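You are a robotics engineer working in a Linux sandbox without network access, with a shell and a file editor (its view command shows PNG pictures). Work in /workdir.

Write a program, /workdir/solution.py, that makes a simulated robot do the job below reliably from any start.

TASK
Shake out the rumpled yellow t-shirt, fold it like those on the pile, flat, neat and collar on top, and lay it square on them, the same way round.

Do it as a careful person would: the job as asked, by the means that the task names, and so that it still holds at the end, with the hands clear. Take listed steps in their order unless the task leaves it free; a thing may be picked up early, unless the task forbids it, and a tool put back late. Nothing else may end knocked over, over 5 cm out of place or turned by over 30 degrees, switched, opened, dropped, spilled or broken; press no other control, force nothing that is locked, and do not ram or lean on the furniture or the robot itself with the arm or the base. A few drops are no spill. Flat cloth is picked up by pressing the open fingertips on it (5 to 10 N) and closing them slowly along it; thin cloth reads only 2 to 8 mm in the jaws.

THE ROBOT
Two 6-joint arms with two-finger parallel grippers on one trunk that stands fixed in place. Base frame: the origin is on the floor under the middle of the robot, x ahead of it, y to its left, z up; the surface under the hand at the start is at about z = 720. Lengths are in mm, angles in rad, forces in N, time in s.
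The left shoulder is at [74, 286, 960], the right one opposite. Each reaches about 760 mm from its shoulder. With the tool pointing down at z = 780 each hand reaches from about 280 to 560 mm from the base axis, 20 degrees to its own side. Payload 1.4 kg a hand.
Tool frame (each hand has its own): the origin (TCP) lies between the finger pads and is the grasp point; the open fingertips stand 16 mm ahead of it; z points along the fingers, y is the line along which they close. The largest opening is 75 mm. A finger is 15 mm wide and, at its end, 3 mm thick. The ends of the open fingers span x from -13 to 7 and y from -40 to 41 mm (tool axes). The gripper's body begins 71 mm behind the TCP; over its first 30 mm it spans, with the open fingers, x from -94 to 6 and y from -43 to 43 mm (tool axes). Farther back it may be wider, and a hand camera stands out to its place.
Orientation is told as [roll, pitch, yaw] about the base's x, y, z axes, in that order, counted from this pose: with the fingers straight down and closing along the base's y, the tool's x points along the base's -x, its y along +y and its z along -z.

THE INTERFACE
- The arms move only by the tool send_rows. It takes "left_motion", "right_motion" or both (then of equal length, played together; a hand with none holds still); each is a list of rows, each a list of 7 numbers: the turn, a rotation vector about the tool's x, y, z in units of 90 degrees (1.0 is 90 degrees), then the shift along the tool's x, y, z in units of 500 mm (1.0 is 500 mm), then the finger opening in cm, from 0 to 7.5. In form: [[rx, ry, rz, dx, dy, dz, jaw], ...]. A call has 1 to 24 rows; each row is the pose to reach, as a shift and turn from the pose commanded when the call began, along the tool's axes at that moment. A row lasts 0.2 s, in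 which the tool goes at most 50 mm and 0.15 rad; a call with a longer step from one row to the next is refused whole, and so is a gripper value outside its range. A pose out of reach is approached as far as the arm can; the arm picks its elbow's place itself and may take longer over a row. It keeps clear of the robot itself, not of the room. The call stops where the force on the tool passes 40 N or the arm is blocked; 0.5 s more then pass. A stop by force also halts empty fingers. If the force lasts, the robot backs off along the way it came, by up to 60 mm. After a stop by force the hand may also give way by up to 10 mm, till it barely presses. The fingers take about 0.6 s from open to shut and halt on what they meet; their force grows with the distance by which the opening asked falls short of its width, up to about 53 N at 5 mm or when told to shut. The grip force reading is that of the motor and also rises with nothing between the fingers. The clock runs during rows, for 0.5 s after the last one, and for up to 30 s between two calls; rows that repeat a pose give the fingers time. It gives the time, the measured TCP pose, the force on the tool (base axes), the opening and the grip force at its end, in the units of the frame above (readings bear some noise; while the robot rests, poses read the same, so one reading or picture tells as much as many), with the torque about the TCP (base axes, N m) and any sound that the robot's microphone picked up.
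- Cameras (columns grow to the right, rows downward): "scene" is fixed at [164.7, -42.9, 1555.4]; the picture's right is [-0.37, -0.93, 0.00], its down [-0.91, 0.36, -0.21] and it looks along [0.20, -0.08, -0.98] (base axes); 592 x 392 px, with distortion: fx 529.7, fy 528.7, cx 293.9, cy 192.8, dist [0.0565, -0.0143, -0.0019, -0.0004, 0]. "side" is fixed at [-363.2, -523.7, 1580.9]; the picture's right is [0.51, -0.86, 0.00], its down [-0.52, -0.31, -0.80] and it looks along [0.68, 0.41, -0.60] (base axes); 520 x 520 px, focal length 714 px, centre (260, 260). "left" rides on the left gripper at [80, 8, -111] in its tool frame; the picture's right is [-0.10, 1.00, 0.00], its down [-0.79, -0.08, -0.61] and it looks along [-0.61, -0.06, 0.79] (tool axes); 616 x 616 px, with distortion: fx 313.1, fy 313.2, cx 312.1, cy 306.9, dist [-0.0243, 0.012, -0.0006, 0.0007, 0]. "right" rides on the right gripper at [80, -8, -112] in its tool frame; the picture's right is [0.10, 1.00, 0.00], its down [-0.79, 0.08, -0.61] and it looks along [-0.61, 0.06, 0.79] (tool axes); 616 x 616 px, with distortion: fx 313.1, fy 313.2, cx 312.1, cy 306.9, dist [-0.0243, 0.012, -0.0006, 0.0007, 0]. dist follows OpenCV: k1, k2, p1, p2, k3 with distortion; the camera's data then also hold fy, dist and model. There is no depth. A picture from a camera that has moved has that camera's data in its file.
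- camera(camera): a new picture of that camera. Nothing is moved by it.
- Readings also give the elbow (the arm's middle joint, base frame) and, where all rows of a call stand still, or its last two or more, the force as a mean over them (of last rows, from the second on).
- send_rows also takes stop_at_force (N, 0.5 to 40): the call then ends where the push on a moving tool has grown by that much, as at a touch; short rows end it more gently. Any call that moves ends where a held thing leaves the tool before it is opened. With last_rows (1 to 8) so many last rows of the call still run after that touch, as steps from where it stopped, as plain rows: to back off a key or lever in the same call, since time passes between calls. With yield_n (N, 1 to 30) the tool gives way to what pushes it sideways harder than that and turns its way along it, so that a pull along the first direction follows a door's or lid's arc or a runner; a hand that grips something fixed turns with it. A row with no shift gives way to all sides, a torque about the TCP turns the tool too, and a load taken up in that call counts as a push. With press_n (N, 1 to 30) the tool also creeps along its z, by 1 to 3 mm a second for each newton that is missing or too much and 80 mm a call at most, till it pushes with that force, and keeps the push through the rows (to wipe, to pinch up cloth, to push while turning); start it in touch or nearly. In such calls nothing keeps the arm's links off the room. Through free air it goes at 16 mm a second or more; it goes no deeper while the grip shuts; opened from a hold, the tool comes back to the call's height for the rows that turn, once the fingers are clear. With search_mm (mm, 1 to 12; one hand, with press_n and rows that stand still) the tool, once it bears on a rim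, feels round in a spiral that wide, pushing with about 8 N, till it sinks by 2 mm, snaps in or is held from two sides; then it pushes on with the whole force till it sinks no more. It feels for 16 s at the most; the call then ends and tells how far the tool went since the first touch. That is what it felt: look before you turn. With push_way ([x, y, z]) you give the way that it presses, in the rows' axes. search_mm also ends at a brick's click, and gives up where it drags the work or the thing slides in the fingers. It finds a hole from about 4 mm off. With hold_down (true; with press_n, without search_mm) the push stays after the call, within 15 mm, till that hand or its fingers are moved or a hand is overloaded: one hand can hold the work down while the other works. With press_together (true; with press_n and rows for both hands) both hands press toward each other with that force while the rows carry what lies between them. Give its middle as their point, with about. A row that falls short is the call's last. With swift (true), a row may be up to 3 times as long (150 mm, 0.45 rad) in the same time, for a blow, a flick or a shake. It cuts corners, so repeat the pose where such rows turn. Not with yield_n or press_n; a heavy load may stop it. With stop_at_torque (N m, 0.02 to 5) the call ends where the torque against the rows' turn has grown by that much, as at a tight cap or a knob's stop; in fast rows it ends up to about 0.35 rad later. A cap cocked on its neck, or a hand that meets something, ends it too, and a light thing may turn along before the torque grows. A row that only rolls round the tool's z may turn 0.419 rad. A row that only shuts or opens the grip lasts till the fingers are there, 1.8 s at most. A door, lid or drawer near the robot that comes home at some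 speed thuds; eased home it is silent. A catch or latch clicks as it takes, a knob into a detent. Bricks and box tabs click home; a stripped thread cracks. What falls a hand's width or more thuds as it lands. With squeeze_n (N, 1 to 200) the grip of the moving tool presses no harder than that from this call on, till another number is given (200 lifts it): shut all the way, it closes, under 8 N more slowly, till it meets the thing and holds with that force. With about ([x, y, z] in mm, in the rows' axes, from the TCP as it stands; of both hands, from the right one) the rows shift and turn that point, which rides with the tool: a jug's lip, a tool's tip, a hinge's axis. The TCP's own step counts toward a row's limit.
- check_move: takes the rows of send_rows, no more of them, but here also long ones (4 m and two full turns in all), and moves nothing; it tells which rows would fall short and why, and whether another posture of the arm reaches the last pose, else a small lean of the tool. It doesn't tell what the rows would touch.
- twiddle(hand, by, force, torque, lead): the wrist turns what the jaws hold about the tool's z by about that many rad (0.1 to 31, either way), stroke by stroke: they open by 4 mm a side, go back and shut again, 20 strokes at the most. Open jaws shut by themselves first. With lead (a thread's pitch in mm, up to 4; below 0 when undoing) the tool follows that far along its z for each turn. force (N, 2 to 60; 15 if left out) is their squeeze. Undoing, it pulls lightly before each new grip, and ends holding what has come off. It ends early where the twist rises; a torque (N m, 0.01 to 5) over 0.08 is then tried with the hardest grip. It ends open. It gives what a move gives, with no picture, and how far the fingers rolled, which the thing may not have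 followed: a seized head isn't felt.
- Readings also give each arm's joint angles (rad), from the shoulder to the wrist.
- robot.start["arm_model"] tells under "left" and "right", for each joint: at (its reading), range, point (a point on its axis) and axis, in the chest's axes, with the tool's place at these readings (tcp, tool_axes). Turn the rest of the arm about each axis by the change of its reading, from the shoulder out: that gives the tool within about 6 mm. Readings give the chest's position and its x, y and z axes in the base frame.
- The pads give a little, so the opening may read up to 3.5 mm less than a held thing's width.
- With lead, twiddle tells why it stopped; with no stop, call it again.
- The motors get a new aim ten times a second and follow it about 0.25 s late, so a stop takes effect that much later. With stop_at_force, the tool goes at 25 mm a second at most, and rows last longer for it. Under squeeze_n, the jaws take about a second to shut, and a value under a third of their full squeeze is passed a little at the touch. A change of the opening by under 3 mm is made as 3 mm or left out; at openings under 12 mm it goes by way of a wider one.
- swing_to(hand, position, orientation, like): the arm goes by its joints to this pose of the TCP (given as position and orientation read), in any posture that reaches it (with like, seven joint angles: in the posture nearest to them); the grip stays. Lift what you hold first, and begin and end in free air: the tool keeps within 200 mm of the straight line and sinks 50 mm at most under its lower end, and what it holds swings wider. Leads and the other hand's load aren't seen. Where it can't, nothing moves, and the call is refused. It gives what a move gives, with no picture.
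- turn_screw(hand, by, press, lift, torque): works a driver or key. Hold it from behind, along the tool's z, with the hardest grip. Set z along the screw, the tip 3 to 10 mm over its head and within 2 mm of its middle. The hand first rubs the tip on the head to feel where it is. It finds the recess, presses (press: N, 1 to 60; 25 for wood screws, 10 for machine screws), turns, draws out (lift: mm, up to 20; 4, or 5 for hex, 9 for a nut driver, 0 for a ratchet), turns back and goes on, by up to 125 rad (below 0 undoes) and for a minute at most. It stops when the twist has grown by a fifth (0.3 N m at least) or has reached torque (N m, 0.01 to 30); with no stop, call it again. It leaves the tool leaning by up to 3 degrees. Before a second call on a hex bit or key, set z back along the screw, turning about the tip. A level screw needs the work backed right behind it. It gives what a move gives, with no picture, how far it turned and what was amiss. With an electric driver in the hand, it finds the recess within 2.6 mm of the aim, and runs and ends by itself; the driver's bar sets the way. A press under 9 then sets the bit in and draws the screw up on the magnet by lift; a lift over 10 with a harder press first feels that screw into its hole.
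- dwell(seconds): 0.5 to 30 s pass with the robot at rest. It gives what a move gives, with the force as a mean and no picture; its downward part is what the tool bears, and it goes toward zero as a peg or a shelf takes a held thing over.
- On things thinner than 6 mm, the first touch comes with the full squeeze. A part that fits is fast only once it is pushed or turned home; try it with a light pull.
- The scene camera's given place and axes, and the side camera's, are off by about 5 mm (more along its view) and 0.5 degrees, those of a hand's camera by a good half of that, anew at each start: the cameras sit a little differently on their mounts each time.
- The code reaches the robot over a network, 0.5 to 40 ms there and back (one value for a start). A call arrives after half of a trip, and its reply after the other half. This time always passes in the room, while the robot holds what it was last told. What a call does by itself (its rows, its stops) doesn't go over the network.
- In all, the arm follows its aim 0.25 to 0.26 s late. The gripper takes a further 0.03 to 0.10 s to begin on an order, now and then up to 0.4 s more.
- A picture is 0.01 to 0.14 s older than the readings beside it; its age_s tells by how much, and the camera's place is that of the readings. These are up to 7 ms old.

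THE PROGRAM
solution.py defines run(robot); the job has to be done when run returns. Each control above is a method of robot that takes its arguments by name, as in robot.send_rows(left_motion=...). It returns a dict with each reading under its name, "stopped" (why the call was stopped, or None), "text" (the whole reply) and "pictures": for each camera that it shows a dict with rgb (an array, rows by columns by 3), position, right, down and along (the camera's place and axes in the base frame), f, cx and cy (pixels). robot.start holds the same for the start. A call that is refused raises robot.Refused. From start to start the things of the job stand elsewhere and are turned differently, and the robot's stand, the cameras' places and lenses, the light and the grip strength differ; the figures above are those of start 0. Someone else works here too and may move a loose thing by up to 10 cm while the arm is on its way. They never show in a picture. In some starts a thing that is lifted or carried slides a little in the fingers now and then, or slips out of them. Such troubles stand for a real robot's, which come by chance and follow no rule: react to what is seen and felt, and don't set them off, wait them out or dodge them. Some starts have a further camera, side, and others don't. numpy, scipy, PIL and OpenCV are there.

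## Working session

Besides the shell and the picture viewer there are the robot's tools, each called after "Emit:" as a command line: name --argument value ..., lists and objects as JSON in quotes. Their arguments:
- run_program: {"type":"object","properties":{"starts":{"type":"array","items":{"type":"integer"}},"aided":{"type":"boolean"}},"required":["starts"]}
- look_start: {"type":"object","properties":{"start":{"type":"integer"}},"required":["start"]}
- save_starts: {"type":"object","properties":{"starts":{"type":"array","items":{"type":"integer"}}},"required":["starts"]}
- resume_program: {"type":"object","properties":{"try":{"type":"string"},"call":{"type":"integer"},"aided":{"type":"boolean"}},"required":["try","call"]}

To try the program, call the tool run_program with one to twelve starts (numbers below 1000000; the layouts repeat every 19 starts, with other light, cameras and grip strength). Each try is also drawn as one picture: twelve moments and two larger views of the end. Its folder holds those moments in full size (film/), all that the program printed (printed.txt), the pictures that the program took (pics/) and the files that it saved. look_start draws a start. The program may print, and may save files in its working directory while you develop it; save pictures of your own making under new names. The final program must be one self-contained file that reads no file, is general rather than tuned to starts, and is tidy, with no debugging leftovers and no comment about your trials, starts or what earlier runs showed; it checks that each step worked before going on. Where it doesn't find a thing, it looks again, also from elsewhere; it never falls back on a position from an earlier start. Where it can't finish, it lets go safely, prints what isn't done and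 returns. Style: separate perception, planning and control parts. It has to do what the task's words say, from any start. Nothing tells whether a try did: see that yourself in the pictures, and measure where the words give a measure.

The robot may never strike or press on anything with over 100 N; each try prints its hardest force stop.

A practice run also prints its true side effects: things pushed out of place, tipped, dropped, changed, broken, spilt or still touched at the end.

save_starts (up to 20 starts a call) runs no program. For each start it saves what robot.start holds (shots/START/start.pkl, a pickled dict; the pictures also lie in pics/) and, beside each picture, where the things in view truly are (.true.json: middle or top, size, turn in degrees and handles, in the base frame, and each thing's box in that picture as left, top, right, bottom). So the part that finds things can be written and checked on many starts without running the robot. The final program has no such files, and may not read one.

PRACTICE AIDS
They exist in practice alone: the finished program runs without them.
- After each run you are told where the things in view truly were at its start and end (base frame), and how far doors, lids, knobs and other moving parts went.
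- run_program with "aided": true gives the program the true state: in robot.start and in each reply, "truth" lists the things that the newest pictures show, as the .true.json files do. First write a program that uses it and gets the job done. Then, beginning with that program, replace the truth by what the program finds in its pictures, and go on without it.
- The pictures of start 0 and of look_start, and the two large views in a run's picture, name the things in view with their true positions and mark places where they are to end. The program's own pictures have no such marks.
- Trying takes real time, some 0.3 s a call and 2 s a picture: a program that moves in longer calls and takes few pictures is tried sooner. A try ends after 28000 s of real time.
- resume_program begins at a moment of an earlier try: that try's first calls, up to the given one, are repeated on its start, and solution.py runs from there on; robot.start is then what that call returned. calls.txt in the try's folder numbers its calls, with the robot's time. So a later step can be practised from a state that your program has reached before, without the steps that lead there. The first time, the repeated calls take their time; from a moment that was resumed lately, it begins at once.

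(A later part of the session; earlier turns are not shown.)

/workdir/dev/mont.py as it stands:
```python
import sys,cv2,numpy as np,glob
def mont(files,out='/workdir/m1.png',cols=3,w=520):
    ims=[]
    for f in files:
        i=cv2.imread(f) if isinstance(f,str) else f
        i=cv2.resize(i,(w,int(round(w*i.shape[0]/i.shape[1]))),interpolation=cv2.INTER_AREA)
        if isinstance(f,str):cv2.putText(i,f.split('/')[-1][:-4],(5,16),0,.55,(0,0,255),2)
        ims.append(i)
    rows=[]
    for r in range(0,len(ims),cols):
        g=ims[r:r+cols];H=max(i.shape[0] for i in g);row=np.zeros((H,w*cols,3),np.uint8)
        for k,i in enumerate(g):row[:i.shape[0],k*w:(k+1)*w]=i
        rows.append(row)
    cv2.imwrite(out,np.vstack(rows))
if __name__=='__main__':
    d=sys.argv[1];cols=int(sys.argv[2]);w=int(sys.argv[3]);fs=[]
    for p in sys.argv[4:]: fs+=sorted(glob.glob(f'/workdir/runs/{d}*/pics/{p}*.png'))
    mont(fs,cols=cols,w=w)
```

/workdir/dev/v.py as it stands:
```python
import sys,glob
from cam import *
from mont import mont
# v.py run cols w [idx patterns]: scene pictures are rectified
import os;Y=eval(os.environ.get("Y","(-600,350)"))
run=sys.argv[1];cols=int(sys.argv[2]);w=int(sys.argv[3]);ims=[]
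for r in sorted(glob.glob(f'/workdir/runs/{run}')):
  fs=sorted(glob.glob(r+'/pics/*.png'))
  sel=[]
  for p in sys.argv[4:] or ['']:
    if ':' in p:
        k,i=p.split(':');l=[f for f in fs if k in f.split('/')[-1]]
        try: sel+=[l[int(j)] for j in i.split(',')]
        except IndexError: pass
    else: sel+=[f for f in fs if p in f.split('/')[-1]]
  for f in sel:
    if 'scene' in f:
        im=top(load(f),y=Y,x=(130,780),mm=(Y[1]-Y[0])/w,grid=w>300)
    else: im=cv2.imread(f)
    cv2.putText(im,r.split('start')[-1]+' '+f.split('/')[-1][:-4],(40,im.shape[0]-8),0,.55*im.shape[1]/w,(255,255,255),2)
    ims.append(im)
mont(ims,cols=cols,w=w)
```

```bash
cd /workdir/dev; sed -i 's/im=top(load(f),y=(-600,350),x=(130,830),mm=950\/w)/im=top(load(f),y=Y,x=(130,780),mm=(Y[1]-Y[0])\/w,grid=w>300)/; s/^run=sys.argv\[1\]/import os;Y=eval(os.environ.get("Y","(-600,350)"))\nrun=sys.argv[1]/' v.py; Y="(-300,300)" python3 v.py '012_*' 6 260 scene:2,4,6; grep -h '!' ../runs/012_*/log.txt | cut -c1-200
```

```text
   ! left hand out of reach, approached as far as the arm can: row 9 (row 9: the arm would meet the other arm; short by 15.0 mm and 0.052 rad)
   ! right hand out of reach, approached as far as the arm can: row 1 (row 1: the arm would meet the other arm; short by 18.0 mm and 0.035 rad)
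   ! left hand out of reach, approached as far as the arm can: row 3 (row 3: the arm would meet the other arm; short by 35.0 mm and 0.07 rad) right hand out of reach, approached as far as the arm can:
   ! left hand out of reach, approached as far as the arm can: row 2 (row 2: the arm would meet the other arm; short by 9.0 mm and 0.017 rad) stops so far: 1
   ! left hand out of reach, approached as far as the arm can: row 1 (row 1: the arm would meet the robot's body; short by 0.0 mm and 0.0 rad) stops so far: 1
   ! left hand out of reach, approached as far as the arm can: row 2 (row 2: the arm would meet the robot's body; short by 0.0 mm and 0.0 rad) stops so far: 1
   ! left hand out of reach, approached as far as the arm can: row 1 (row 1: the arm would meet the robot's body; short by 1.0 mm and 0.0 rad) stops so far: 1
   ! stops so far: 1
   ! stops so far: 1
   ! stops so far: 1
   ! stops so far: 1
   ! stops so far: 1
   ! stops so far: 1
   ! stops so far: 1
   ! stops so far: 1
   ! stops so far: 1
   ! stops so far: 1
   ! stops so far: 1
   ! stops so far: 1
   ! stops so far: 1
   ! stops so far: 1
   ! stops so far: 1
   ! stops so far: 1
   ! stops so far: 1
   ! stops so far: 1
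   ! stops so far: 1
   ! stops so far: 1
   ! stops so far: 1
   ! stops so far: 1
   ! left hand out of reach, approached as far as the arm can: row 1 (row 1: the arm would meet the robot's body; short by 6.0 mm and 0.0 rad) stops so far: 1
   ! stops so far: 1
   ! right hand out of reach, approached as far as the arm can: row 9 (row 9: the arm would meet the other arm; short by 15.0 mm and 0.017 rad)
   ! right hand out of reach, approached as far as the arm can: row 3 (row 3: the arm would meet the robot's body; short by 0.0 mm and 0.0 rad)
   ! left hand out of reach, approached as far as the arm can: row 1 (row 1: the arm would meet the other arm; short by 4.0 mm and 0.0 rad)
   ! left hand out of reach, approached as far as the arm can: row 1 (row 1: the arm would meet the other arm; short by 23.0 mm and 0.0 rad)
   ! left hand out of reach, approached as far as the arm can: row 1 (row 1: the arm would meet the other arm; short by 15.0 mm and 0.017 rad)
   ! left hand out of reach, approached as far as the arm can: row 3 (row 3: the arm would meet the other arm; short by 13.0 mm and 0.017 rad) right hand out of reach, approached as far as the arm can
   ! left hand out of reach, approached as far as the arm can: row 1 (row 1: the arm would meet the other arm; short by 13.0 mm and 0.017 rad) right hand out of reach, approached as far as the arm can
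   ! stops so far: 1
   ! stops so far: 1
   ! right hand out of reach, approached as far as the arm can: row 3 (row 3: the arm would meet the robot's body; short by 0.0 mm and 0.0 rad) stops so far: 1
   ! stops so far: 1
   ! stops so far: 1
   ! stops so far: 1
   ! left hand out of reach, approached as far as the arm can: row 4 (row 4: the arm would meet the robot's body; short by 0.0 mm and 0.0 rad) stops so far: 1
   ! stops so far: 1
   ! stops so far: 1
   ! stops so far: 1
   ! stops so far: 1
   ! stops so far: 1
   ! left hand out of reach, approached as far as the arm can: row 3 (row 3: the arm would meet the other arm; short by 11.0 mm and 0.0 rad) stops so far: 1
   ! left hand out of reach, approached as far as the arm can: row 2 (row 2: the arm would meet the other arm; short by 13.0 mm and 0.0 rad) stops so far: 1
   ! left hand out of reach, approached as far as the arm can: row 3 (row 3: the arm would meet the other arm; short by 4.0 mm and 0.035 rad) right hand out of reach, approached as far as the arm can:
   ! left hand out of reach, approached as far as the arm can: row 1 (row 1: the arm would meet the other arm; short by 8.0 mm and 0.07 rad) right hand out of reach, approached as far as the arm can: 
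   ! stops so far: 2
   ! stops so far: 2
   ! stops so far: 2
   ! stops so far: 2
   ! stops so far: 2
   ! stops so far: 2
   ! stops so far: 2
   ! stops so far: 2
   ! stops so far: 2
   ! left hand out of reach, approached as far as the arm can: row 1 (row 1: the arm would meet the other arm; short by 11.0 mm and 0.105 rad) right hand out of reach, approached as far as the arm can
   ! left hand out of reach, approached as far as the arm can: row 1 (row 1: the arm would meet the other arm; short by 20.0 mm and 0.122 rad) stops so far: 2
   ! stops so far: 2
   ! stops so far: 2
   ! stops so far: 2
   ! left hand out of reach, approached as far as the arm can: row 7 (row 7: the arm would meet the other arm; short by 15.0 mm and 0.0 rad) right hand out of reach, approached as far as the arm can: 
   ! right hand out of reach, approached as far as the arm can: row 3 (row 3: the arm would meet the robot's body; short by 0.0 mm and 0.0 rad)
   ! left hand out of reach, approached as far as the arm can: row 3 (row 3: the arm would meet the other arm; short by 12.0 mm and 0.0 rad)
   ! left hand out of reach, approached as far as the arm can: row 1 (row 1: the arm would meet the other arm; short by 4.0 mm and 0.0 rad)
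   ! left hand out of reach, approached as far as the arm can: row 1 (row 1: the arm would meet the other arm; short by 23.0 mm and 0.0 rad) the right forearm leant on something, up to 7 N
   ! the right forearm leant on something, up to 5 N
   ! left hand out of reach, approached as far as the arm can: row 3 (row 3: the arm would meet the other arm; short by 13.0 mm and 0.0 rad)
   ! left hand out of reach, approached as far as the arm can: row 1 (row 1: the arm would meet the other arm; short by 35.0 mm and 0.0 rad)
   ! left hand out of reach, approached as far as the arm can: row 1 (row 1: the arm would meet the other arm; short by 23.0 mm and 0.017 rad) right hand out of reach, approached as far as the arm can
   ! stops so far: 2 stopped in row 2 (left hand): the arm was blocked (arm near the other arm); the commanded pose is now the measured one
   ! stops so far: 2
   ! right hand out of reach, approached as far as the arm can: row 1 (row 1: the arm would meet the robot's body; short by 0.0 mm and 0.0 rad) stops so far: 2
   ! right hand out of reach, approached as far as the arm can: row 3 (row 3: the arm would meet the robot's body; short by 0.0 mm and 0.0 rad) stops so far: 2
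   ! stops so far: 2
   ! stops so far: 2
   ! stops so far: 2
   ! stops so far: 2
   ! stops so far: 2
   ! stops so far: 2
   ! left hand out of reach, approached as far as the arm can: row 4 (row 4: the arm would meet the other arm; short by 20.0 mm and 0.0 rad) stops so far: 2
   ! right hand out of reach, approached as far as the arm can: row 3 (row 3: the arm would meet the other arm; short by 13.0 mm and 0.035 rad) stops so far: 2
   ! stops so far: 2
   ! left hand out of reach, approached as far as the arm can: row 3 (row 3: the arm would meet the other arm; short by 13.0 mm and 0.0 rad) stops so far: 2
   ! left hand out of reach, approached as far as the arm can: row 1 (row 1: the arm would meet the other arm; short by 9.0 mm and 0.0 rad) stops so far: 2
   ! stops so far: 2
   ! stops so far: 2
   ! stops so far: 2
   ! stops so far: 2
   ! stops so far: 2
   ! stops so far: 2
   ! stops so far: 2
   ! stops so far: 2
   ! stops so far: 2
   ! stops so far: 2
   ! stops so far: 2
   ! stops so far: 2
   ! stops so far: 2
   ! left hand out of reach, approached as far as the arm can: row 7 (row 7: the arm would meet the other arm; short by 9.0 mm and 0.017 rad)
   ! right hand out of reach, approached as far as the arm can: row 3 (row 3: the arm would meet the other arm; short by 5.0 mm and 0.0 rad)
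   ! right hand out of reach, approached as far as the arm can: row 1 (row 1: the arm would meet the other arm; short by 25.0 mm and 0.035 rad)
   ! right hand out of reach, approached as far as the arm can: row 1 (row 1: the arm would meet the other arm; short by 19.0 mm and 0.035 rad)
   ! left hand out of reach, approached as far as the arm can: row 3 (row 3: the arm would meet the other arm; short by 12.0 mm and 0.017 rad) right hand out of reach, approached as far as the arm can
   ! left hand out of reach, approached as far as the arm can: row 1 (row 1: the arm would meet the other arm; short by 14.0 mm and 0.017 rad) right hand out of reach, approached as far as the arm can
   ! left hand out of reach, approached as far as the arm can: row 2 (row 2: the arm would meet the robot's body; short by 0.0 mm and 0.0 rad) stops so far: 1
   ! left hand out of reach, approached as far as the arm can: row 1 (row 1: the arm would meet the robot's body; short by 2.0 mm and 0.0 rad) stops so far: 1
   ! left hand out of reach, approached as far as the arm can: row 1 (row 1: the arm would meet the robot's body; short by 2.0 mm and 0.0 rad) stops so far: 1
   ! stops so far: 1
   ! right hand out of reach, approached as far as the arm can: row 4 (row 4: the arm would meet the robot's body; short by 0.0 mm and 0.0 rad) stops so far: 1
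   ! right hand out of reach, approached as far as the arm can: row 4 (row 4: the arm would meet the robot's body; short by 0.0 mm and 0.0 rad) stops so far: 1
   ! right hand out of reach, approached as far as the arm can: row 3 (row 3: the arm would meet the robot's body; short by 0.0 mm and 0.0 rad) stops so far: 1
   ! stops so far: 1
   ! stops so far: 1
   ! left hand out of reach, approached as far as the arm can: row 2 (row 2: the arm would meet the other arm; short by 13.0 mm and 0.0 rad) stops so far: 1
   ! left hand out of reach, approached as far as the arm can: row 1 (row 1: the arm would meet the other arm; short by 10.0 mm and 0.035 rad) stops so far: 1
   ! stops so far: 1
   ! right hand out of reach, approached as far as the arm can: row 4 (row 4: the arm would meet the other arm; short by 13.0 mm and 0.0 rad) stops so far: 1
   ! the right forearm leant on something, up to 5 N stops so far: 1
   ! stops so far: 1
   ! stops so far: 1
   ! stops so far: 1
   ! stops so far: 1
   ! stops so far: 1
   ! stops so far: 1
   ! stops so far: 1
   ! stops so far: 1
   ! stops so far: 1
   ! stops so far: 1
   ! stops so far: 1
   ! stops so far: 1
   ! stops so far: 1
   ! right hand out of reach, approached as far as the arm can: row 8 (row 8: the arm would meet the other arm; short by 11.0 mm and 0.017 rad) the left forearm leant on something, up to 6 N
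   ! the left forearm leant on something, up to 5 N
   ! the right forearm leant on something, up to 5 N
   ! left hand out of reach, approached as far as the arm can: row 1 (row 1: the arm would meet the other arm; short by 20.0 mm and 0.0 rad)
   ! left hand out of reach, approached as far as the arm can: row 1 (row 1: the arm would meet the other arm; short by 17.0 mm and 0.035 rad)
   ! left hand out of reach, approached as far as the arm can: row 3 (row 3: the arm would meet the other arm; short by 12.0 mm and 0.017 rad) right hand out of reach, approached as far as the arm can
   ! left hand out of reach, approached as far as the arm can: row 2 (row 2: the arm would meet the other arm; short by 9.0 mm and 0.017 rad) right hand out of reach, approached as far as the arm can:
   ! right hand out of reach, approached as far as the arm can: row 1 (row 1: the arm would meet the robot's body; short by 0.0 mm and 0.0 rad) stops so far: 1
   ! right hand out of reach, approached as far as the arm can: row 2 (row 2: the arm would meet the robot's body; short by 0.0 mm and 0.0 rad) stops so far: 1
   ! right hand out of reach, approached as far as the arm can: row 1 (row 1: the arm would meet the robot's body; short by 2.0 mm and 0.0 rad) stops so far: 1
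   ! stops so far: 1
   ! left hand out of reach, approached as far as the arm can: row 4 (row 4: the arm would meet the robot's body; short by 0.0 mm and 0.0 rad) stops so far: 1
   ! left hand out of reach, approached as far as the arm can: row 2 (row 2: the arm would meet the robot's body; short by 0.0 mm and 0.0 rad) stops so far: 1
   ! left hand out of reach, approached as far as the arm can: row 2 (row 2: the arm would meet the robot's body; short by 0.0 mm and 0.0 rad) stops so far: 1
   ! stops so far: 1
   ! stops so far: 1
   ! right hand out of reach, approached as far as the arm can: row 2 (row 2: the arm would meet the other arm; short by 17.0 mm and 0.0 rad) stops so far: 1
   ! right hand out of reach, approached as far as the arm can: row 1 (row 1: the arm would meet the other arm; short by 18.0 mm and 0.07 rad) stops so far: 1
   ! stops so far: 1
   ! left hand out of reach, approached as far as the arm can: row 2 (row 2: the arm would meet the other arm; short by 11.0 mm and 0.0 rad) stops so far: 1
   ! left hand out of reach, approached as far as the arm can: row 1 (row 1: the arm would meet the other arm; short by 12.0 mm and 0.0 rad) stops so far: 1
   ! left hand out of reach, approached as far as the arm can: row 1 (row 1: the arm would meet the other arm; short by 8.0 mm and 0.07 rad) right hand out of reach, approached as far as the arm can: 
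   ! left hand out of reach, approached as far as the arm can: row 1 (row 1: the arm would meet the other arm; short by 11.0 mm and 0.087 rad) right hand out of reach, approached as far as the arm can
   ! stops so far: 2
   ! left hand out of reach, approached as far as the arm can: row 2 (row 2: the arm would meet the robot's body; short by 0.0 mm and 0.0 rad) stops so far: 2
   ! left hand out of reach, approached as far as the arm can: row 3 (row 3: the arm would meet the robot's body; short by 0.0 mm and 0.0 rad) stops so far: 2
   ! stops so far: 2
   ! stops so far: 2
   ! right hand out of reach, approached as far as the arm can: row 2 (row 2: the arm would meet the robot's body; short by 0.0 mm and 0.0 rad) stops so far: 2
   ! stops so far: 2
   ! stops so far: 2
   ! stops so far: 2
   ! left hand out of reach, approached as far as the arm can: row 1 (row 1: the arm would meet the other arm; short by 9.0 mm and 0.087 rad) stops so far: 2
   ! left hand out of reach, approached as far as the arm can: row 1 (row 1: the arm would meet the other arm; short by 17.0 mm and 0.122 rad) stops so far: 2
   ! stops so far: 2
   ! left hand out of reach, approached as far as the arm can: row 3 (row 3: the arm would meet the other arm; short by 15.0 mm and 0.0 rad) right hand out of reach, approached as far as the arm can: 
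   ! stops so far: 2
   ! right hand out of reach, approached as far as the arm can: row 2 (row 2: the arm would meet the robot's body; short by 0.0 mm and 0.0 rad)
   ! right hand out of reach, approached as far as the arm can: row 1 (row 1: the arm would meet the robot's body; short by 1.0 mm and 0.0 rad)
   ! right hand out of reach, approached as far as the arm can: row 1 (row 1: the arm would meet the robot's body; short by 2.0 mm and 0.0 rad)
   ! right hand out of reach, approached as far as the arm can: row 1 (row 1: the arm would meet the other arm; short by 8.0 mm and 0.017 rad)
   ! left hand out of reach, approached as far as the arm can: row 3 (row 3: the arm would meet the other arm; short by 37.0 mm and 0.052 rad) right hand out of reach, approached as far as the arm can
   ! left hand out of reach, approached as far as the arm can: row 1 (row 1: the arm would meet the other arm; short by 14.0 mm and 0.017 rad) right hand out of reach, approached as far as the arm can
   ! stops so far: 1
   ! left hand out of reach, approached as far as the arm can: row 4 (row 4: the arm would meet the robot's body; short by 0.0 mm and 0.0 rad) stops so far: 1
   ! stops so far: 1
   ! stops so far: 1
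   ! stops so far: 1
   ! stops so far: 1
   ! stops so far: 1
   ! stops so far: 1
   ! stops so far: 1
   ! stops so far: 1
   ! stops so far: 1
   ! stops so far: 1
   ! stops so far: 1
   ! stops so far: 1
   ! stops so far: 1
   ! stops so far: 1
   ! stops so far: 1
   ! stops so far: 1
   ! stops so far: 1
   ! stops so far: 1
   ! stops so far: 1
   ! stops so far: 1
   ! stops so far: 1
   ! stops so far: 1
   ! stops so far: 1
   ! stops so far: 1
   ! left hand out of reach, approached as far as the arm can: row 9 (row 9: the arm would meet the other arm; short by 8.0 mm and 0.017 rad) the left forearm leant on something, up to 4 N
   ! left hand out of reach, approached as far as the arm can: row 3 (row 3: the arm would meet the other arm; short by 12.0 mm and 0.017 rad)
   ! right hand out of reach, approached as far as the arm can: row 2 (row 2: the arm would meet the robot's body; short by 0.0 mm and 0.0 rad)
   ! right hand out of reach, approached as far as the arm can: row 1 (row 1: the arm would meet the robot's body; short by 1.0 mm and 0.0 rad)
   ! right hand out of reach, approached as far as the arm can: row 1 (row 1: the arm would meet the robot's body; short by 1.0 mm and 0.0 rad)
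   ! left hand out of reach, approached as far as the arm can: row 4 (row 4: the arm would meet the robot's body; short by 0.0 mm and 0.0 rad) the left forearm leant on something, up to 8 N
   ! left hand out of reach, approached as far as the arm can: row 4 (row 4: the arm would meet the robot's body; short by 0.0 mm and 0.0 rad) the left forearm leant on something, up to 7 N
   ! the left forearm leant on something, up to 6 N
   ! right hand out of reach, approached as far as the arm can: row 1 (row 1: the arm would meet the other arm; short by 5.0 mm and 0.0 rad)
   ! right hand out of reach, approached as far as the arm can: row 1 (row 1: the arm would meet the other arm; short by 27.0 mm and 0.035 rad)
   ! right hand out of reach, approached as far as the arm can: row 12 (row 12: the arm would meet the other arm; short by 20.0 mm and 0.017 rad) the left forearm leant on something, up to 7 N
   ! right hand out of reach, approached as far as the arm can: row 1 (row 1: the arm would meet the other arm; short by 3.0 mm and 0.0 rad)
   ! left hand out of reach, approached as far as the arm can: row 1 (row 1: the arm would meet the other arm; short by 18.0 mm and 0.035 rad)
   ! right hand out of reach, approached as far as the arm can: row 1 (row 1: the arm would meet the other arm; short by 4.0 mm and 0.0 rad)
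   ! left hand out of reach, approached as far as the arm can: row 3 (row 3: the arm would meet the other arm; short by 35.0 mm and 0.052 rad) right hand out of reach, approached as far as the arm can
   ! left hand out of reach, approached as far as the arm can: row 2 (row 2: the arm would meet the other arm; short by 14.0 mm and 0.017 rad) right hand out of reach, approached as far as the arm can
   ! stops so far: 2
   ! left hand out of reach, approached as far as the arm can: row 2 (row 2: the arm would meet the robot's body; short by 0.0 mm and 0.0 rad) stops so far: 2
   ! stops so far: 2
   ! stops so far: 2
   ! stops so far: 2
   ! stops so far: 2
   ! stops so far: 2
   ! stops so far: 2
   ! stops so far: 2
   ! stops so far: 2
   ! stops so far: 2
   ! stops so far: 2
   ! stops so far: 2
   ! stops so far: 2
   ! stops so far: 2
   ! stops so far: 2
   ! stops so far: 2
   ! stops so far: 2
   ! stops so far: 2
   ! stops so far: 2
   ! stops so far: 2
   ! stops so far: 2
   ! stops so far: 2
   ! stops so far: 2
   ! stops so far: 2
   ! stops so far: 2
   ! stops so far: 2
```

View /workdir/m1.png

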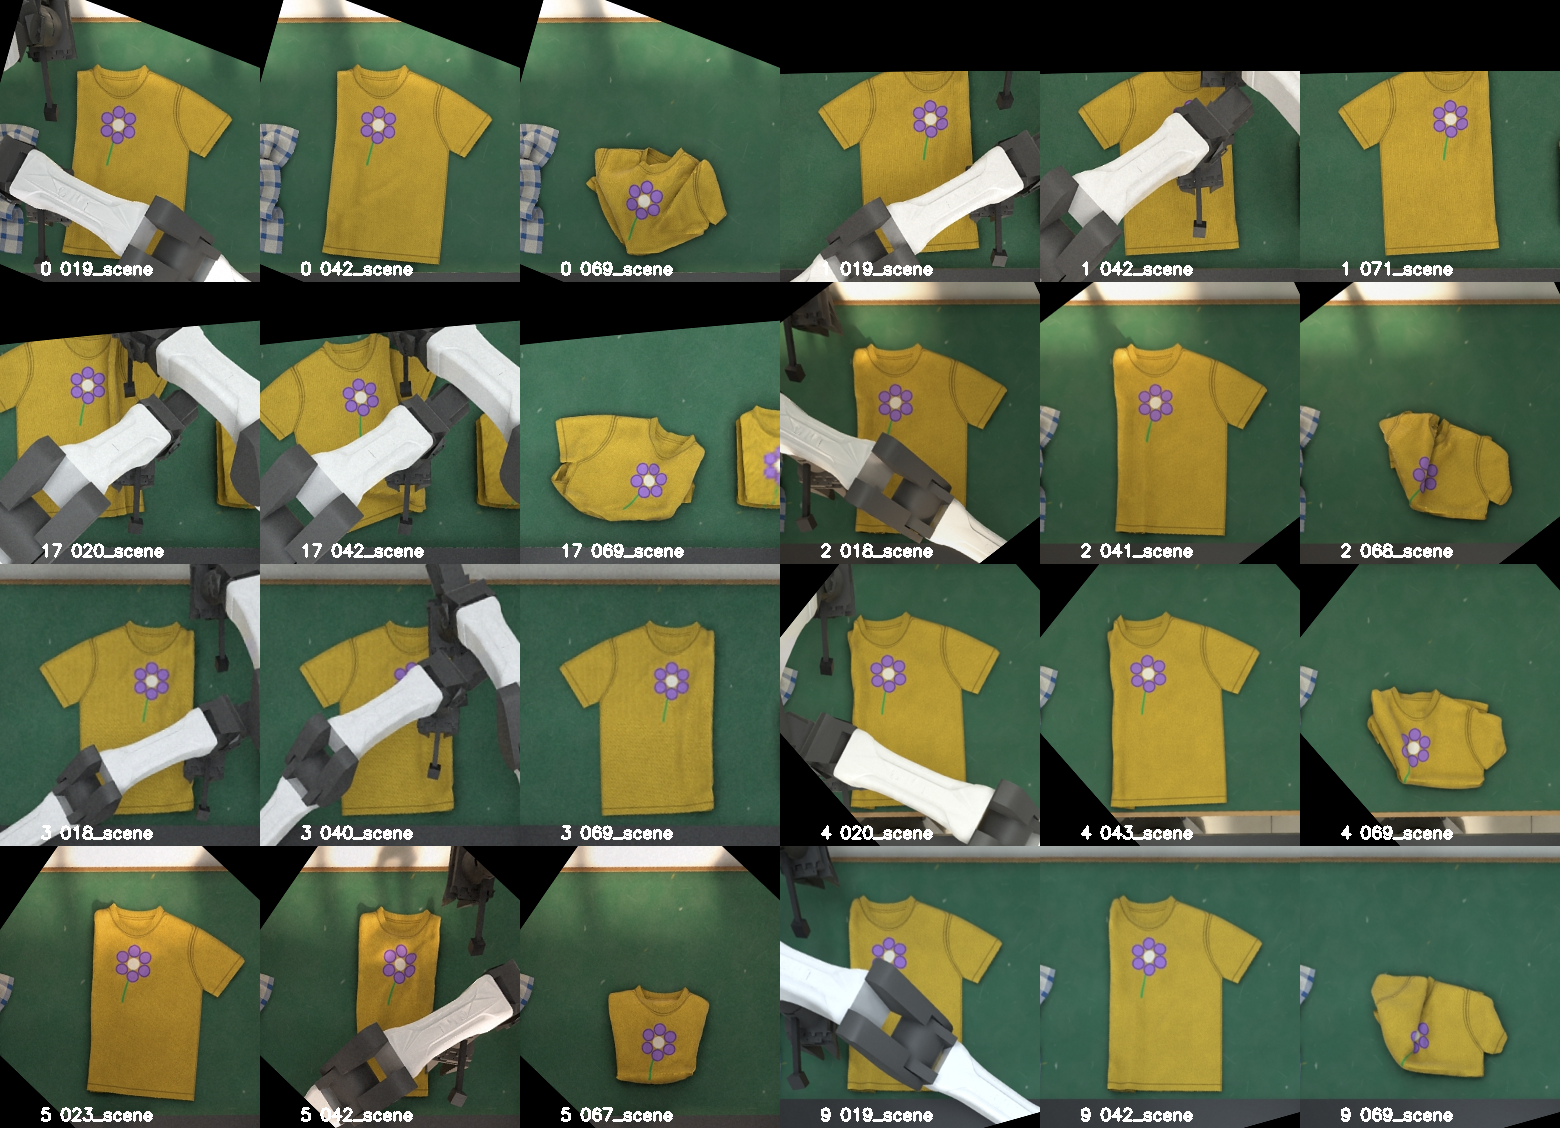

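```bash
cd /workdir/dev; grep -v '!' ../runs/012_start5/log.txt | cut -c1-200 | tail -22; Y="(-250,200)" python3 v.py '012_start5' 4 400 scene:4,5,6 side:4,5,6 left:-3,-2,-1 right:-3,-2,-1; for s in 0 1 2 3 4 9; do grep 'TRUTH.* A ' ../runs/012_start$s/log.txt; done
```

```text
TRUTH 13 top [[434,-19,723],743,[[217,139,722],[193,-155,722],[532,-269,722],[574,192,723]],[633,-21,722]] real 256
[15] t=25.6 laid |l [610 19 805] y-4 l[-36 13] d[0 0 0] F[-2 0 0] w3.8 15.8 |r [261 34 820] y-4 l[1 5] d[0 0 0] F[-1 -2 -0] w3.5 12.6
TRUTH 19 A [[440,-36,725],740,[[219,47,722],[198,-150,723],[533,-266,721],[548,-64,721]],[641,-21,722]] real 313
[23] t=37.0 press |l [249 -82 723] y-5 l[9 -1] d[1 -1 -1] F[0 1 6] w49.8 0.1
[24] t=39.1 shut |l [248 -85 723] y-5 l[9 -1] d[0 -4 -1] F[0 1 4] w3.0 51.4
[25] t=40.4 press |r [601 -105 725] y-5 l[-22 2] d[1 4 1] F[-4 -1 4] w49.4 0.0
[26] t=42.5 shut |r [603 -102 725] y-5 l[-22 2] d[3 6 1] F[-2 -0 4] w3.2 50.6
[27] t=43.7 up |l [247 -80 736] y-5 l[9 -1] d[-1 -0 -2] F[1 -1 -1] w3.0 50.7 |r [594 -105 733] y-5 l[-22 2] d[-6 4 -2] F[5 2 -1] w3.2 50.9
[28] t=45.9 top |l [258 26 884] y-5 l[9 -1] d[1 -3 -1] F[1 0 0] w3.0 51.1 |r [604 -1 883] y-5 l[-38 -8] d[-5 -1 -2] F[-0 -0 -0] w3.2 50.6
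TRUTH 29 top [[441,19,794],898,[[215,25,722],[228,25,815],[556,-17,734],[549,-75,721]],[639,7,813]] real 418
[31] t=48.0 laid |l [251 -77 740] y-5 l[10 -13] d[3 -1 2] F[-4 3 1] w3.0 51.1 |r [595 -104 738] y-5 l[-23 -10] d[-5 1 1] F[2 1 0] w3.2 51.0
TRUTH 35 B [[438,-18,728],747,[[215,24,722],[223,-35,721],[553,-5,724],[550,-75,721]],[633,-37,722]] real 456
rect [491. -18. 188. 291.  88.]
[39] t=57.4 press |l [423 48 728] y-92 l[1 28] d[1 -2 0] F[-2 2 7] w55.0 0.1
[41] t=59.8 shut |l [428 43 729] y-92 l[1 28] d[6 -6 1] F[-1 1 6] w4.6 50.9
[42] t=61.1 press |r [422 -80 727] y88 l[-1 -28] d[5 -0 -1] F[-2 -1 5] w55.2 0.2
[44] t=66.7 shut |r [428 -76 727] y88 l[-1 -28] d[10 4 -1] F[-1 -1 5] w7.0 9.2
[47] t=67.8 up |l [420 49 749] y-92 l[1 28] d[-2 -1 -2] F[1 0 -0] w4.5 51.1 |r [419 -81 749] y88 l[-1 -28] d[2 -1 -2] F[-0 0 -1] w6.7 7.8
[48] t=70.9 hang |l [508 50 955] y-90 l[-4 28] d[-2 -1 0] F[1 -0 0] w4.5 51.0 |r [508 -82 958] y90 l[-2 -28] d[-2 -1 3] F[-2 0 -2] w6.7 7.8
TRUTH 49 hang [[501,-21,868],982,[[477,9,757],[480,-74,759],[495,-20,807],[475,-21,801]],[506,-44,765]] real 603
[53] t=74.4 laid |l [260 48 748] y-90 l[-0 28] d[0 -3 0] F[1 -0 -0] w4.5 51.2 |r [263 -79 749] y90 l[-0 -28] d[4 1 0] F[1 1 0] w6.9 7.9
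TRUTH 57 end [[343,-16,735],764,[[426,27,728],[426,-67,727],[412,-16,732],[398,-15,724]],[449,-32,722]] real 657
TRUTH 16 A [[421,11,724],741,[[200,105,722],[180,-107,722],[520,-221,722],[535,-16,721]],[621,26,722]] real 228
TRUTH 16 A [[428,-19,724],740,[[190,105,722],[206,-90,722],[539,14,721],[533,207,722]],[629,-43,722]] real 291
TRUTH 15 A [[429,9,725],745,[[200,65,722],[195,-120,722],[543,-212,722],[550,-12,721]],[627,42,722]] real 293
TRUTH 15 A [[436,-13,725],743,[[202,119,722],[227,-113,721],[554,5,721],[550,210,722]],[634,-43,722]] real 278
TRUTH 17 A [[453,21,724],745,[[216,90,722],[229,-122,722],[581,-193,722],[562,-7,721]],[649,65,722]] real 237
TRUTH 16 A [[439,16,724],745,[[205,80,722],[208,-118,723],[556,-203,722],[550,-10,721]],[638,51,722]] real 265
```

View /workdir/m1.png

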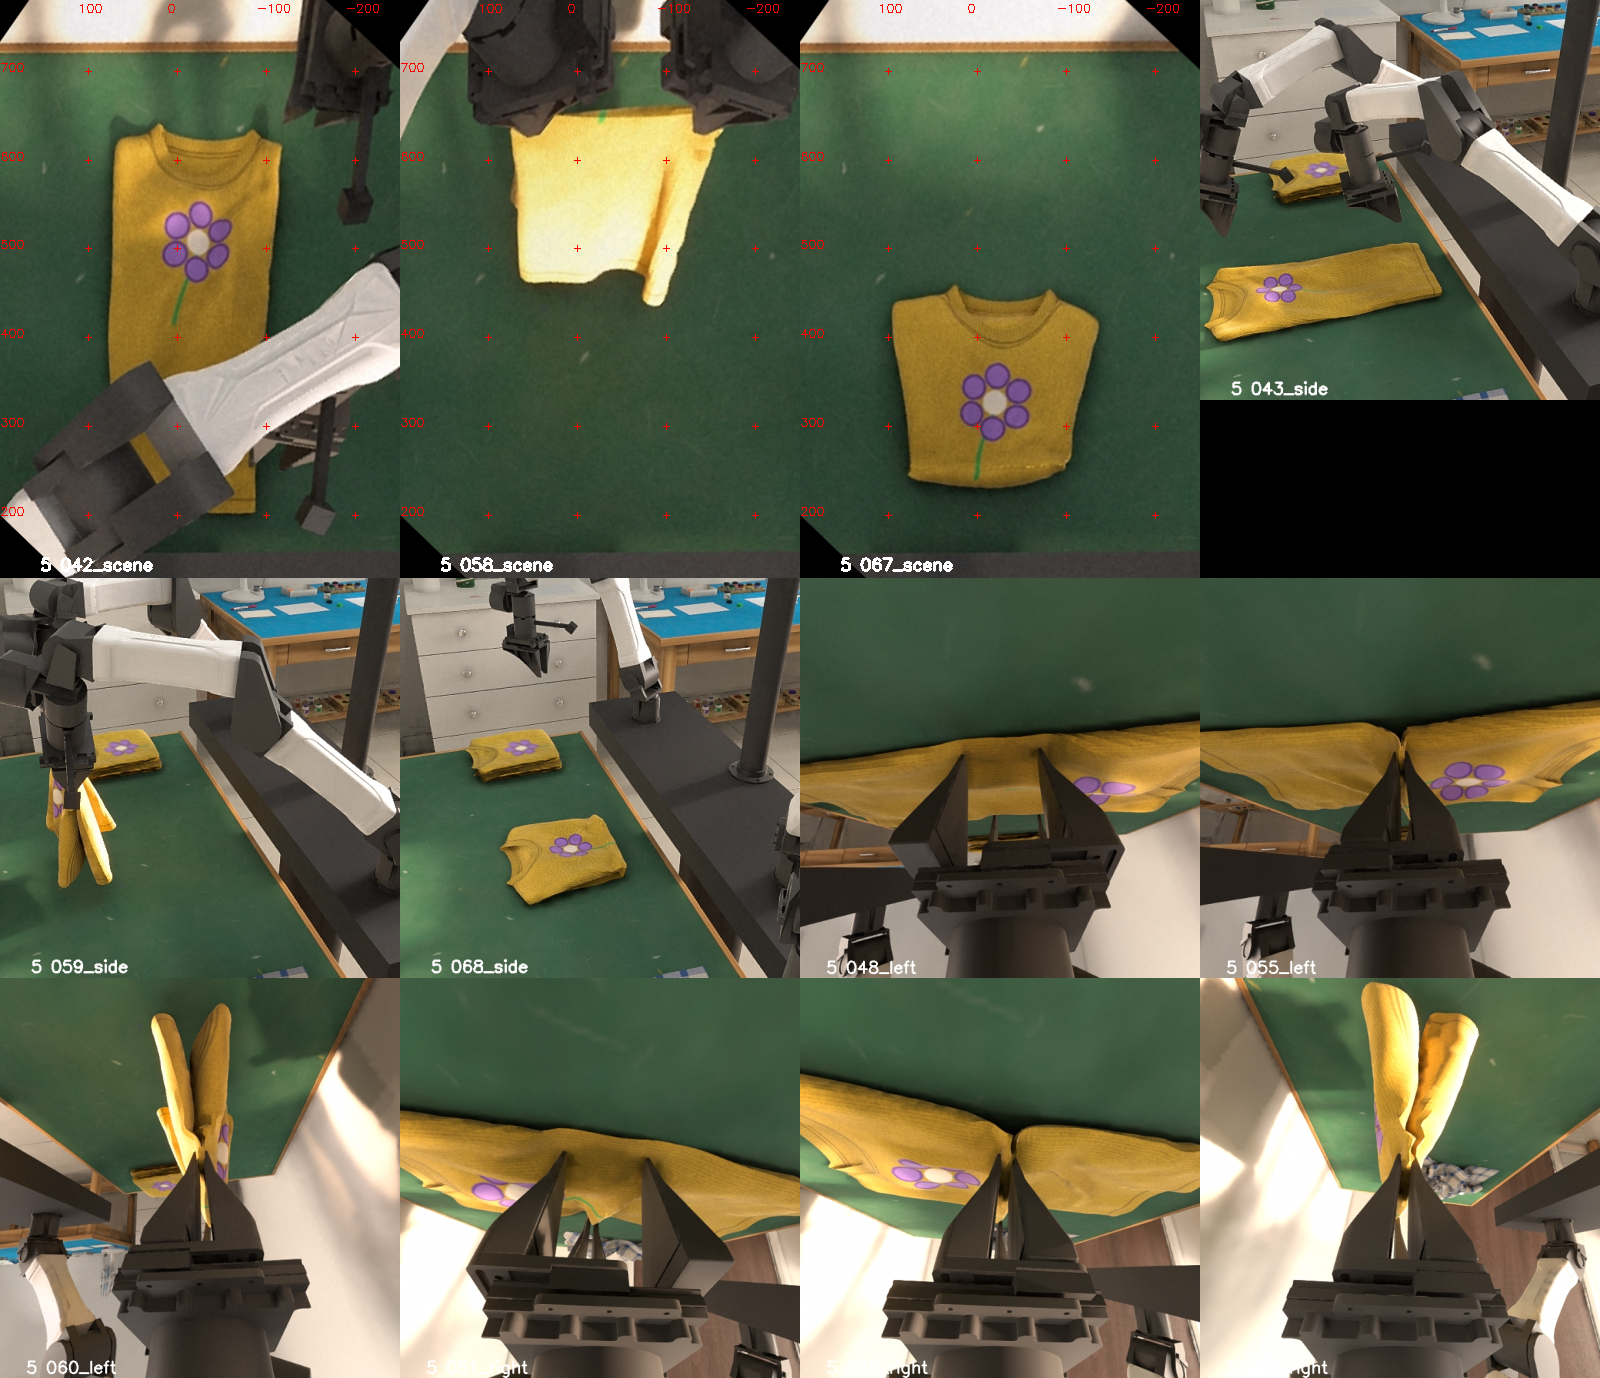

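```bash
cd /workdir/dev; for s in 2 1 17; do echo == $s; grep -v -e '^   ! stops so far: [0-9]*$' -e TRUTH ../runs/012_start$s/log.txt | sed 's/hand out of reach, approached as far as the arm can//g; s/the arm would meet//g' | head -15 | cut -c1-190; done
```

```text
== 2
   ! left : row 7 (row 7:  the other arm; short by 9.0 mm and 0.017 rad)
[3] t=4.5 press |r [259 81 726] y-2 l[4 -0] d[1 4 2] F[-1 -3 8] w40.0 0.1
[4] t=10.0 shut |r [259 85 726] y-2 l[4 -0] d[1 7 2] F[0 -1 7] w3.7 20.4
[5] t=11.3 press |l [607 67 726] y-2 l[-25 1] d[7 -1 2] F[-5 2 6] w40.0 0.0
[6] t=16.8 shut |l [609 65 727] y-2 l[-25 1] d[9 -3 2] F[-2 1 4] w4.0 17.1
   ! right : row 3 (row 3:  the other arm; short by 5.0 mm and 0.0 rad)
[7] t=17.9 up |l [597 68 729] y-2 l[-24 1] d[0 0 -2] F[-3 2 -0] w4.0 16.6 |r [256 81 730] y-2 l[4 -1] d[0 0 -2] F[1 1 -1] w3.7 20.5
   ! right : row 1 (row 1:  the other arm; short by 25.0 mm and 0.035 rad)
[8] t=18.7 top |l [599 63 760] y-2 l[-26 2] d[0 0 0] F[-1 1 0] w4.0 16.7 |r [256 78 736] y-2 l[5 -0] d[0 0 0] F[-0 -1 -0] w3.7 20.3
[11] t=22.7 laid |l [598 116 743] y-2 l[-24 13] d[-0 -2 5] F[3 -1 -0] w4.0 16.5 |r [260 130 745] y-2 l[5 5] d[2 -1 7] F[2 2 0] w3.7 20.2
   ! right : row 1 (row 1:  the other arm; short by 19.0 mm and 0.035 rad)
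   ! left : row 3 (row 3:  the other arm; short by 12.0 mm and 0.017 rad) right : row 3 (row 3:  the other arm; short by 12.0 mm and 0.017 rad)
   ! left : row 1 (row 1:  the other arm; short by 14.0 mm and 0.017 rad) right : row 1 (row 1:  the other arm; short by 13.0 mm and 0.017 rad) stops so far: 1 stopped
   ! left : row 2 (row 2:  the robot's body; short by 0.0 mm and 0.0 rad) stops so far: 1
   ! left : row 1 (row 1:  the robot's body; short by 2.0 mm and 0.0 rad) stops so far: 1
== 1
   ! right : row 9 (row 9:  the other arm; short by 15.0 mm and 0.017 rad)
[3] t=4.9 press |l [260 -86 725] y2 l[4 0] d[1 -2 1] F[0 4 5] w49.9 0.1
[4] t=10.4 shut |l [260 -89 725] y2 l[4 0] d[1 -5 1] F[-1 2 6] w3.5 13.4
   ! right : row 3 (row 3:  the robot's body; short by 0.0 mm and 0.0 rad)
[6] t=12.9 press |r [600 -68 722] y2 l[-25 -1] d[0 0 0] F[-2 -1 4] w49.9 0.4
[7] t=18.4 shut |r [604 -68 723] y2 l[-25 -1] d[3 0 0] F[-1 -1 4] w3.9 16.5
   ! left : row 1 (row 1:  the other arm; short by 4.0 mm and 0.0 rad)
[8] t=19.2 up |l [260 -89 726] y2 l[4 1] d[0 0 -2] F[1 -1 1] w3.5 14.8 |r [603 -68 723] y2 l[-25 -1] d[0 0 -2] F[-2 -0 4] w3.9 15.7
   ! left : row 1 (row 1:  the other arm; short by 23.0 mm and 0.0 rad)
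[9] t=19.9 top |l [259 -85 726] y3 l[4 0] d[0 0 0] F[1 -2 2] w3.5 13.9 |r [593 -66 732] y2 l[-24 -1] d[0 0 0] F[-0 -0 -1] w3.9 15.5
[12] t=23.8 laid |l [265 -134 739] y2 l[5 -3] d[3 4 1] F[-1 3 -0] w3.5 14.5 |r [606 -113 747] y2 l[-25 -13] d[1 5 9] F[1 1 -0] w3.9 15.9
   ! left : row 1 (row 1:  the other arm; short by 15.0 mm and 0.017 rad)
   ! left : row 3 (row 3:  the other arm; short by 13.0 mm and 0.017 rad) right : row 3 (row 3:  the other arm; short by 8.0 mm and 0.017 rad)
   ! left : row 1 (row 1:  the other arm; short by 13.0 mm and 0.017 rad) right : row 1 (row 1:  the other arm; short by 14.0 mm and 0.017 rad) stops so far: 1 stopped
   ! right : row 3 (row 3:  the robot's body; short by 0.0 mm and 0.0 rad) stops so far: 1
== 17
   ! left : row 7 (row 7:  the other arm; short by 15.0 mm and 0.0 rad) right : row 7 (row 7:  the other arm; short by 24.0 mm and 0.052 rad)
[3] t=5.0 press |l [281 8 723] y3 l[-0 0] d[4 -2 -1] F[-1 2 7] w49.9 0.0
[4] t=7.2 shut |l [283 3 723] y3 l[-0 0] d[6 -6 -2] F[0 0 6] w3.1 58.4
   ! right : row 3 (row 3:  the robot's body; short by 0.0 mm and 0.0 rad)
[7] t=11.2 press |r [648 38 726] y2 l[-48 -4] d[0 0 0] F[-0 1 5] w49.9 0.6
[8] t=16.7 shut |r [649 38 725] y2 l[-48 -4] d[2 -0 -1] F[-2 -1 5] w4.2 17.7
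   ! left : row 3 (row 3:  the other arm; short by 12.0 mm and 0.0 rad)
[9] t=17.9 up |l [284 4 727] y3 l[-0 1] d[0 0 -2] F[1 0 0] w3.1 57.8 |r [641 33 728] y3 l[-46 -2] d[0 0 -2] F[3 2 0] w3.9 17.7
   ! left : row 1 (row 1:  the other arm; short by 4.0 mm and 0.0 rad)
[10] t=18.8 top |l [281 13 753] y3 l[-0 1] d[0 0 0] F[2 -1 -1] w3.1 58.2 |r [635 34 742] y3 l[-48 -3] d[0 0 0] F[4 3 -2] w3.9 18.1
   ! left : row 1 (row 1:  the other arm; short by 23.0 mm and 0.0 rad) the right forearm leant on something, up to 7 N
[13] t=19.6 laid |l [279 14 757] y2 l[-0 1] d[0 0 0] F[-1 0 -0] w3.1 58.1 |r [638 43 759] y2 l[-50 -5] d[0 0 0] F[4 3 -1] w3.9 16.6
   ! the right forearm leant on something, up to 5 N
   ! left : row 3 (row 3:  the other arm; short by 13.0 mm and 0.0 rad)
   ! left : row 1 (row 1:  the other arm; short by 35.0 mm and 0.0 rad)
```

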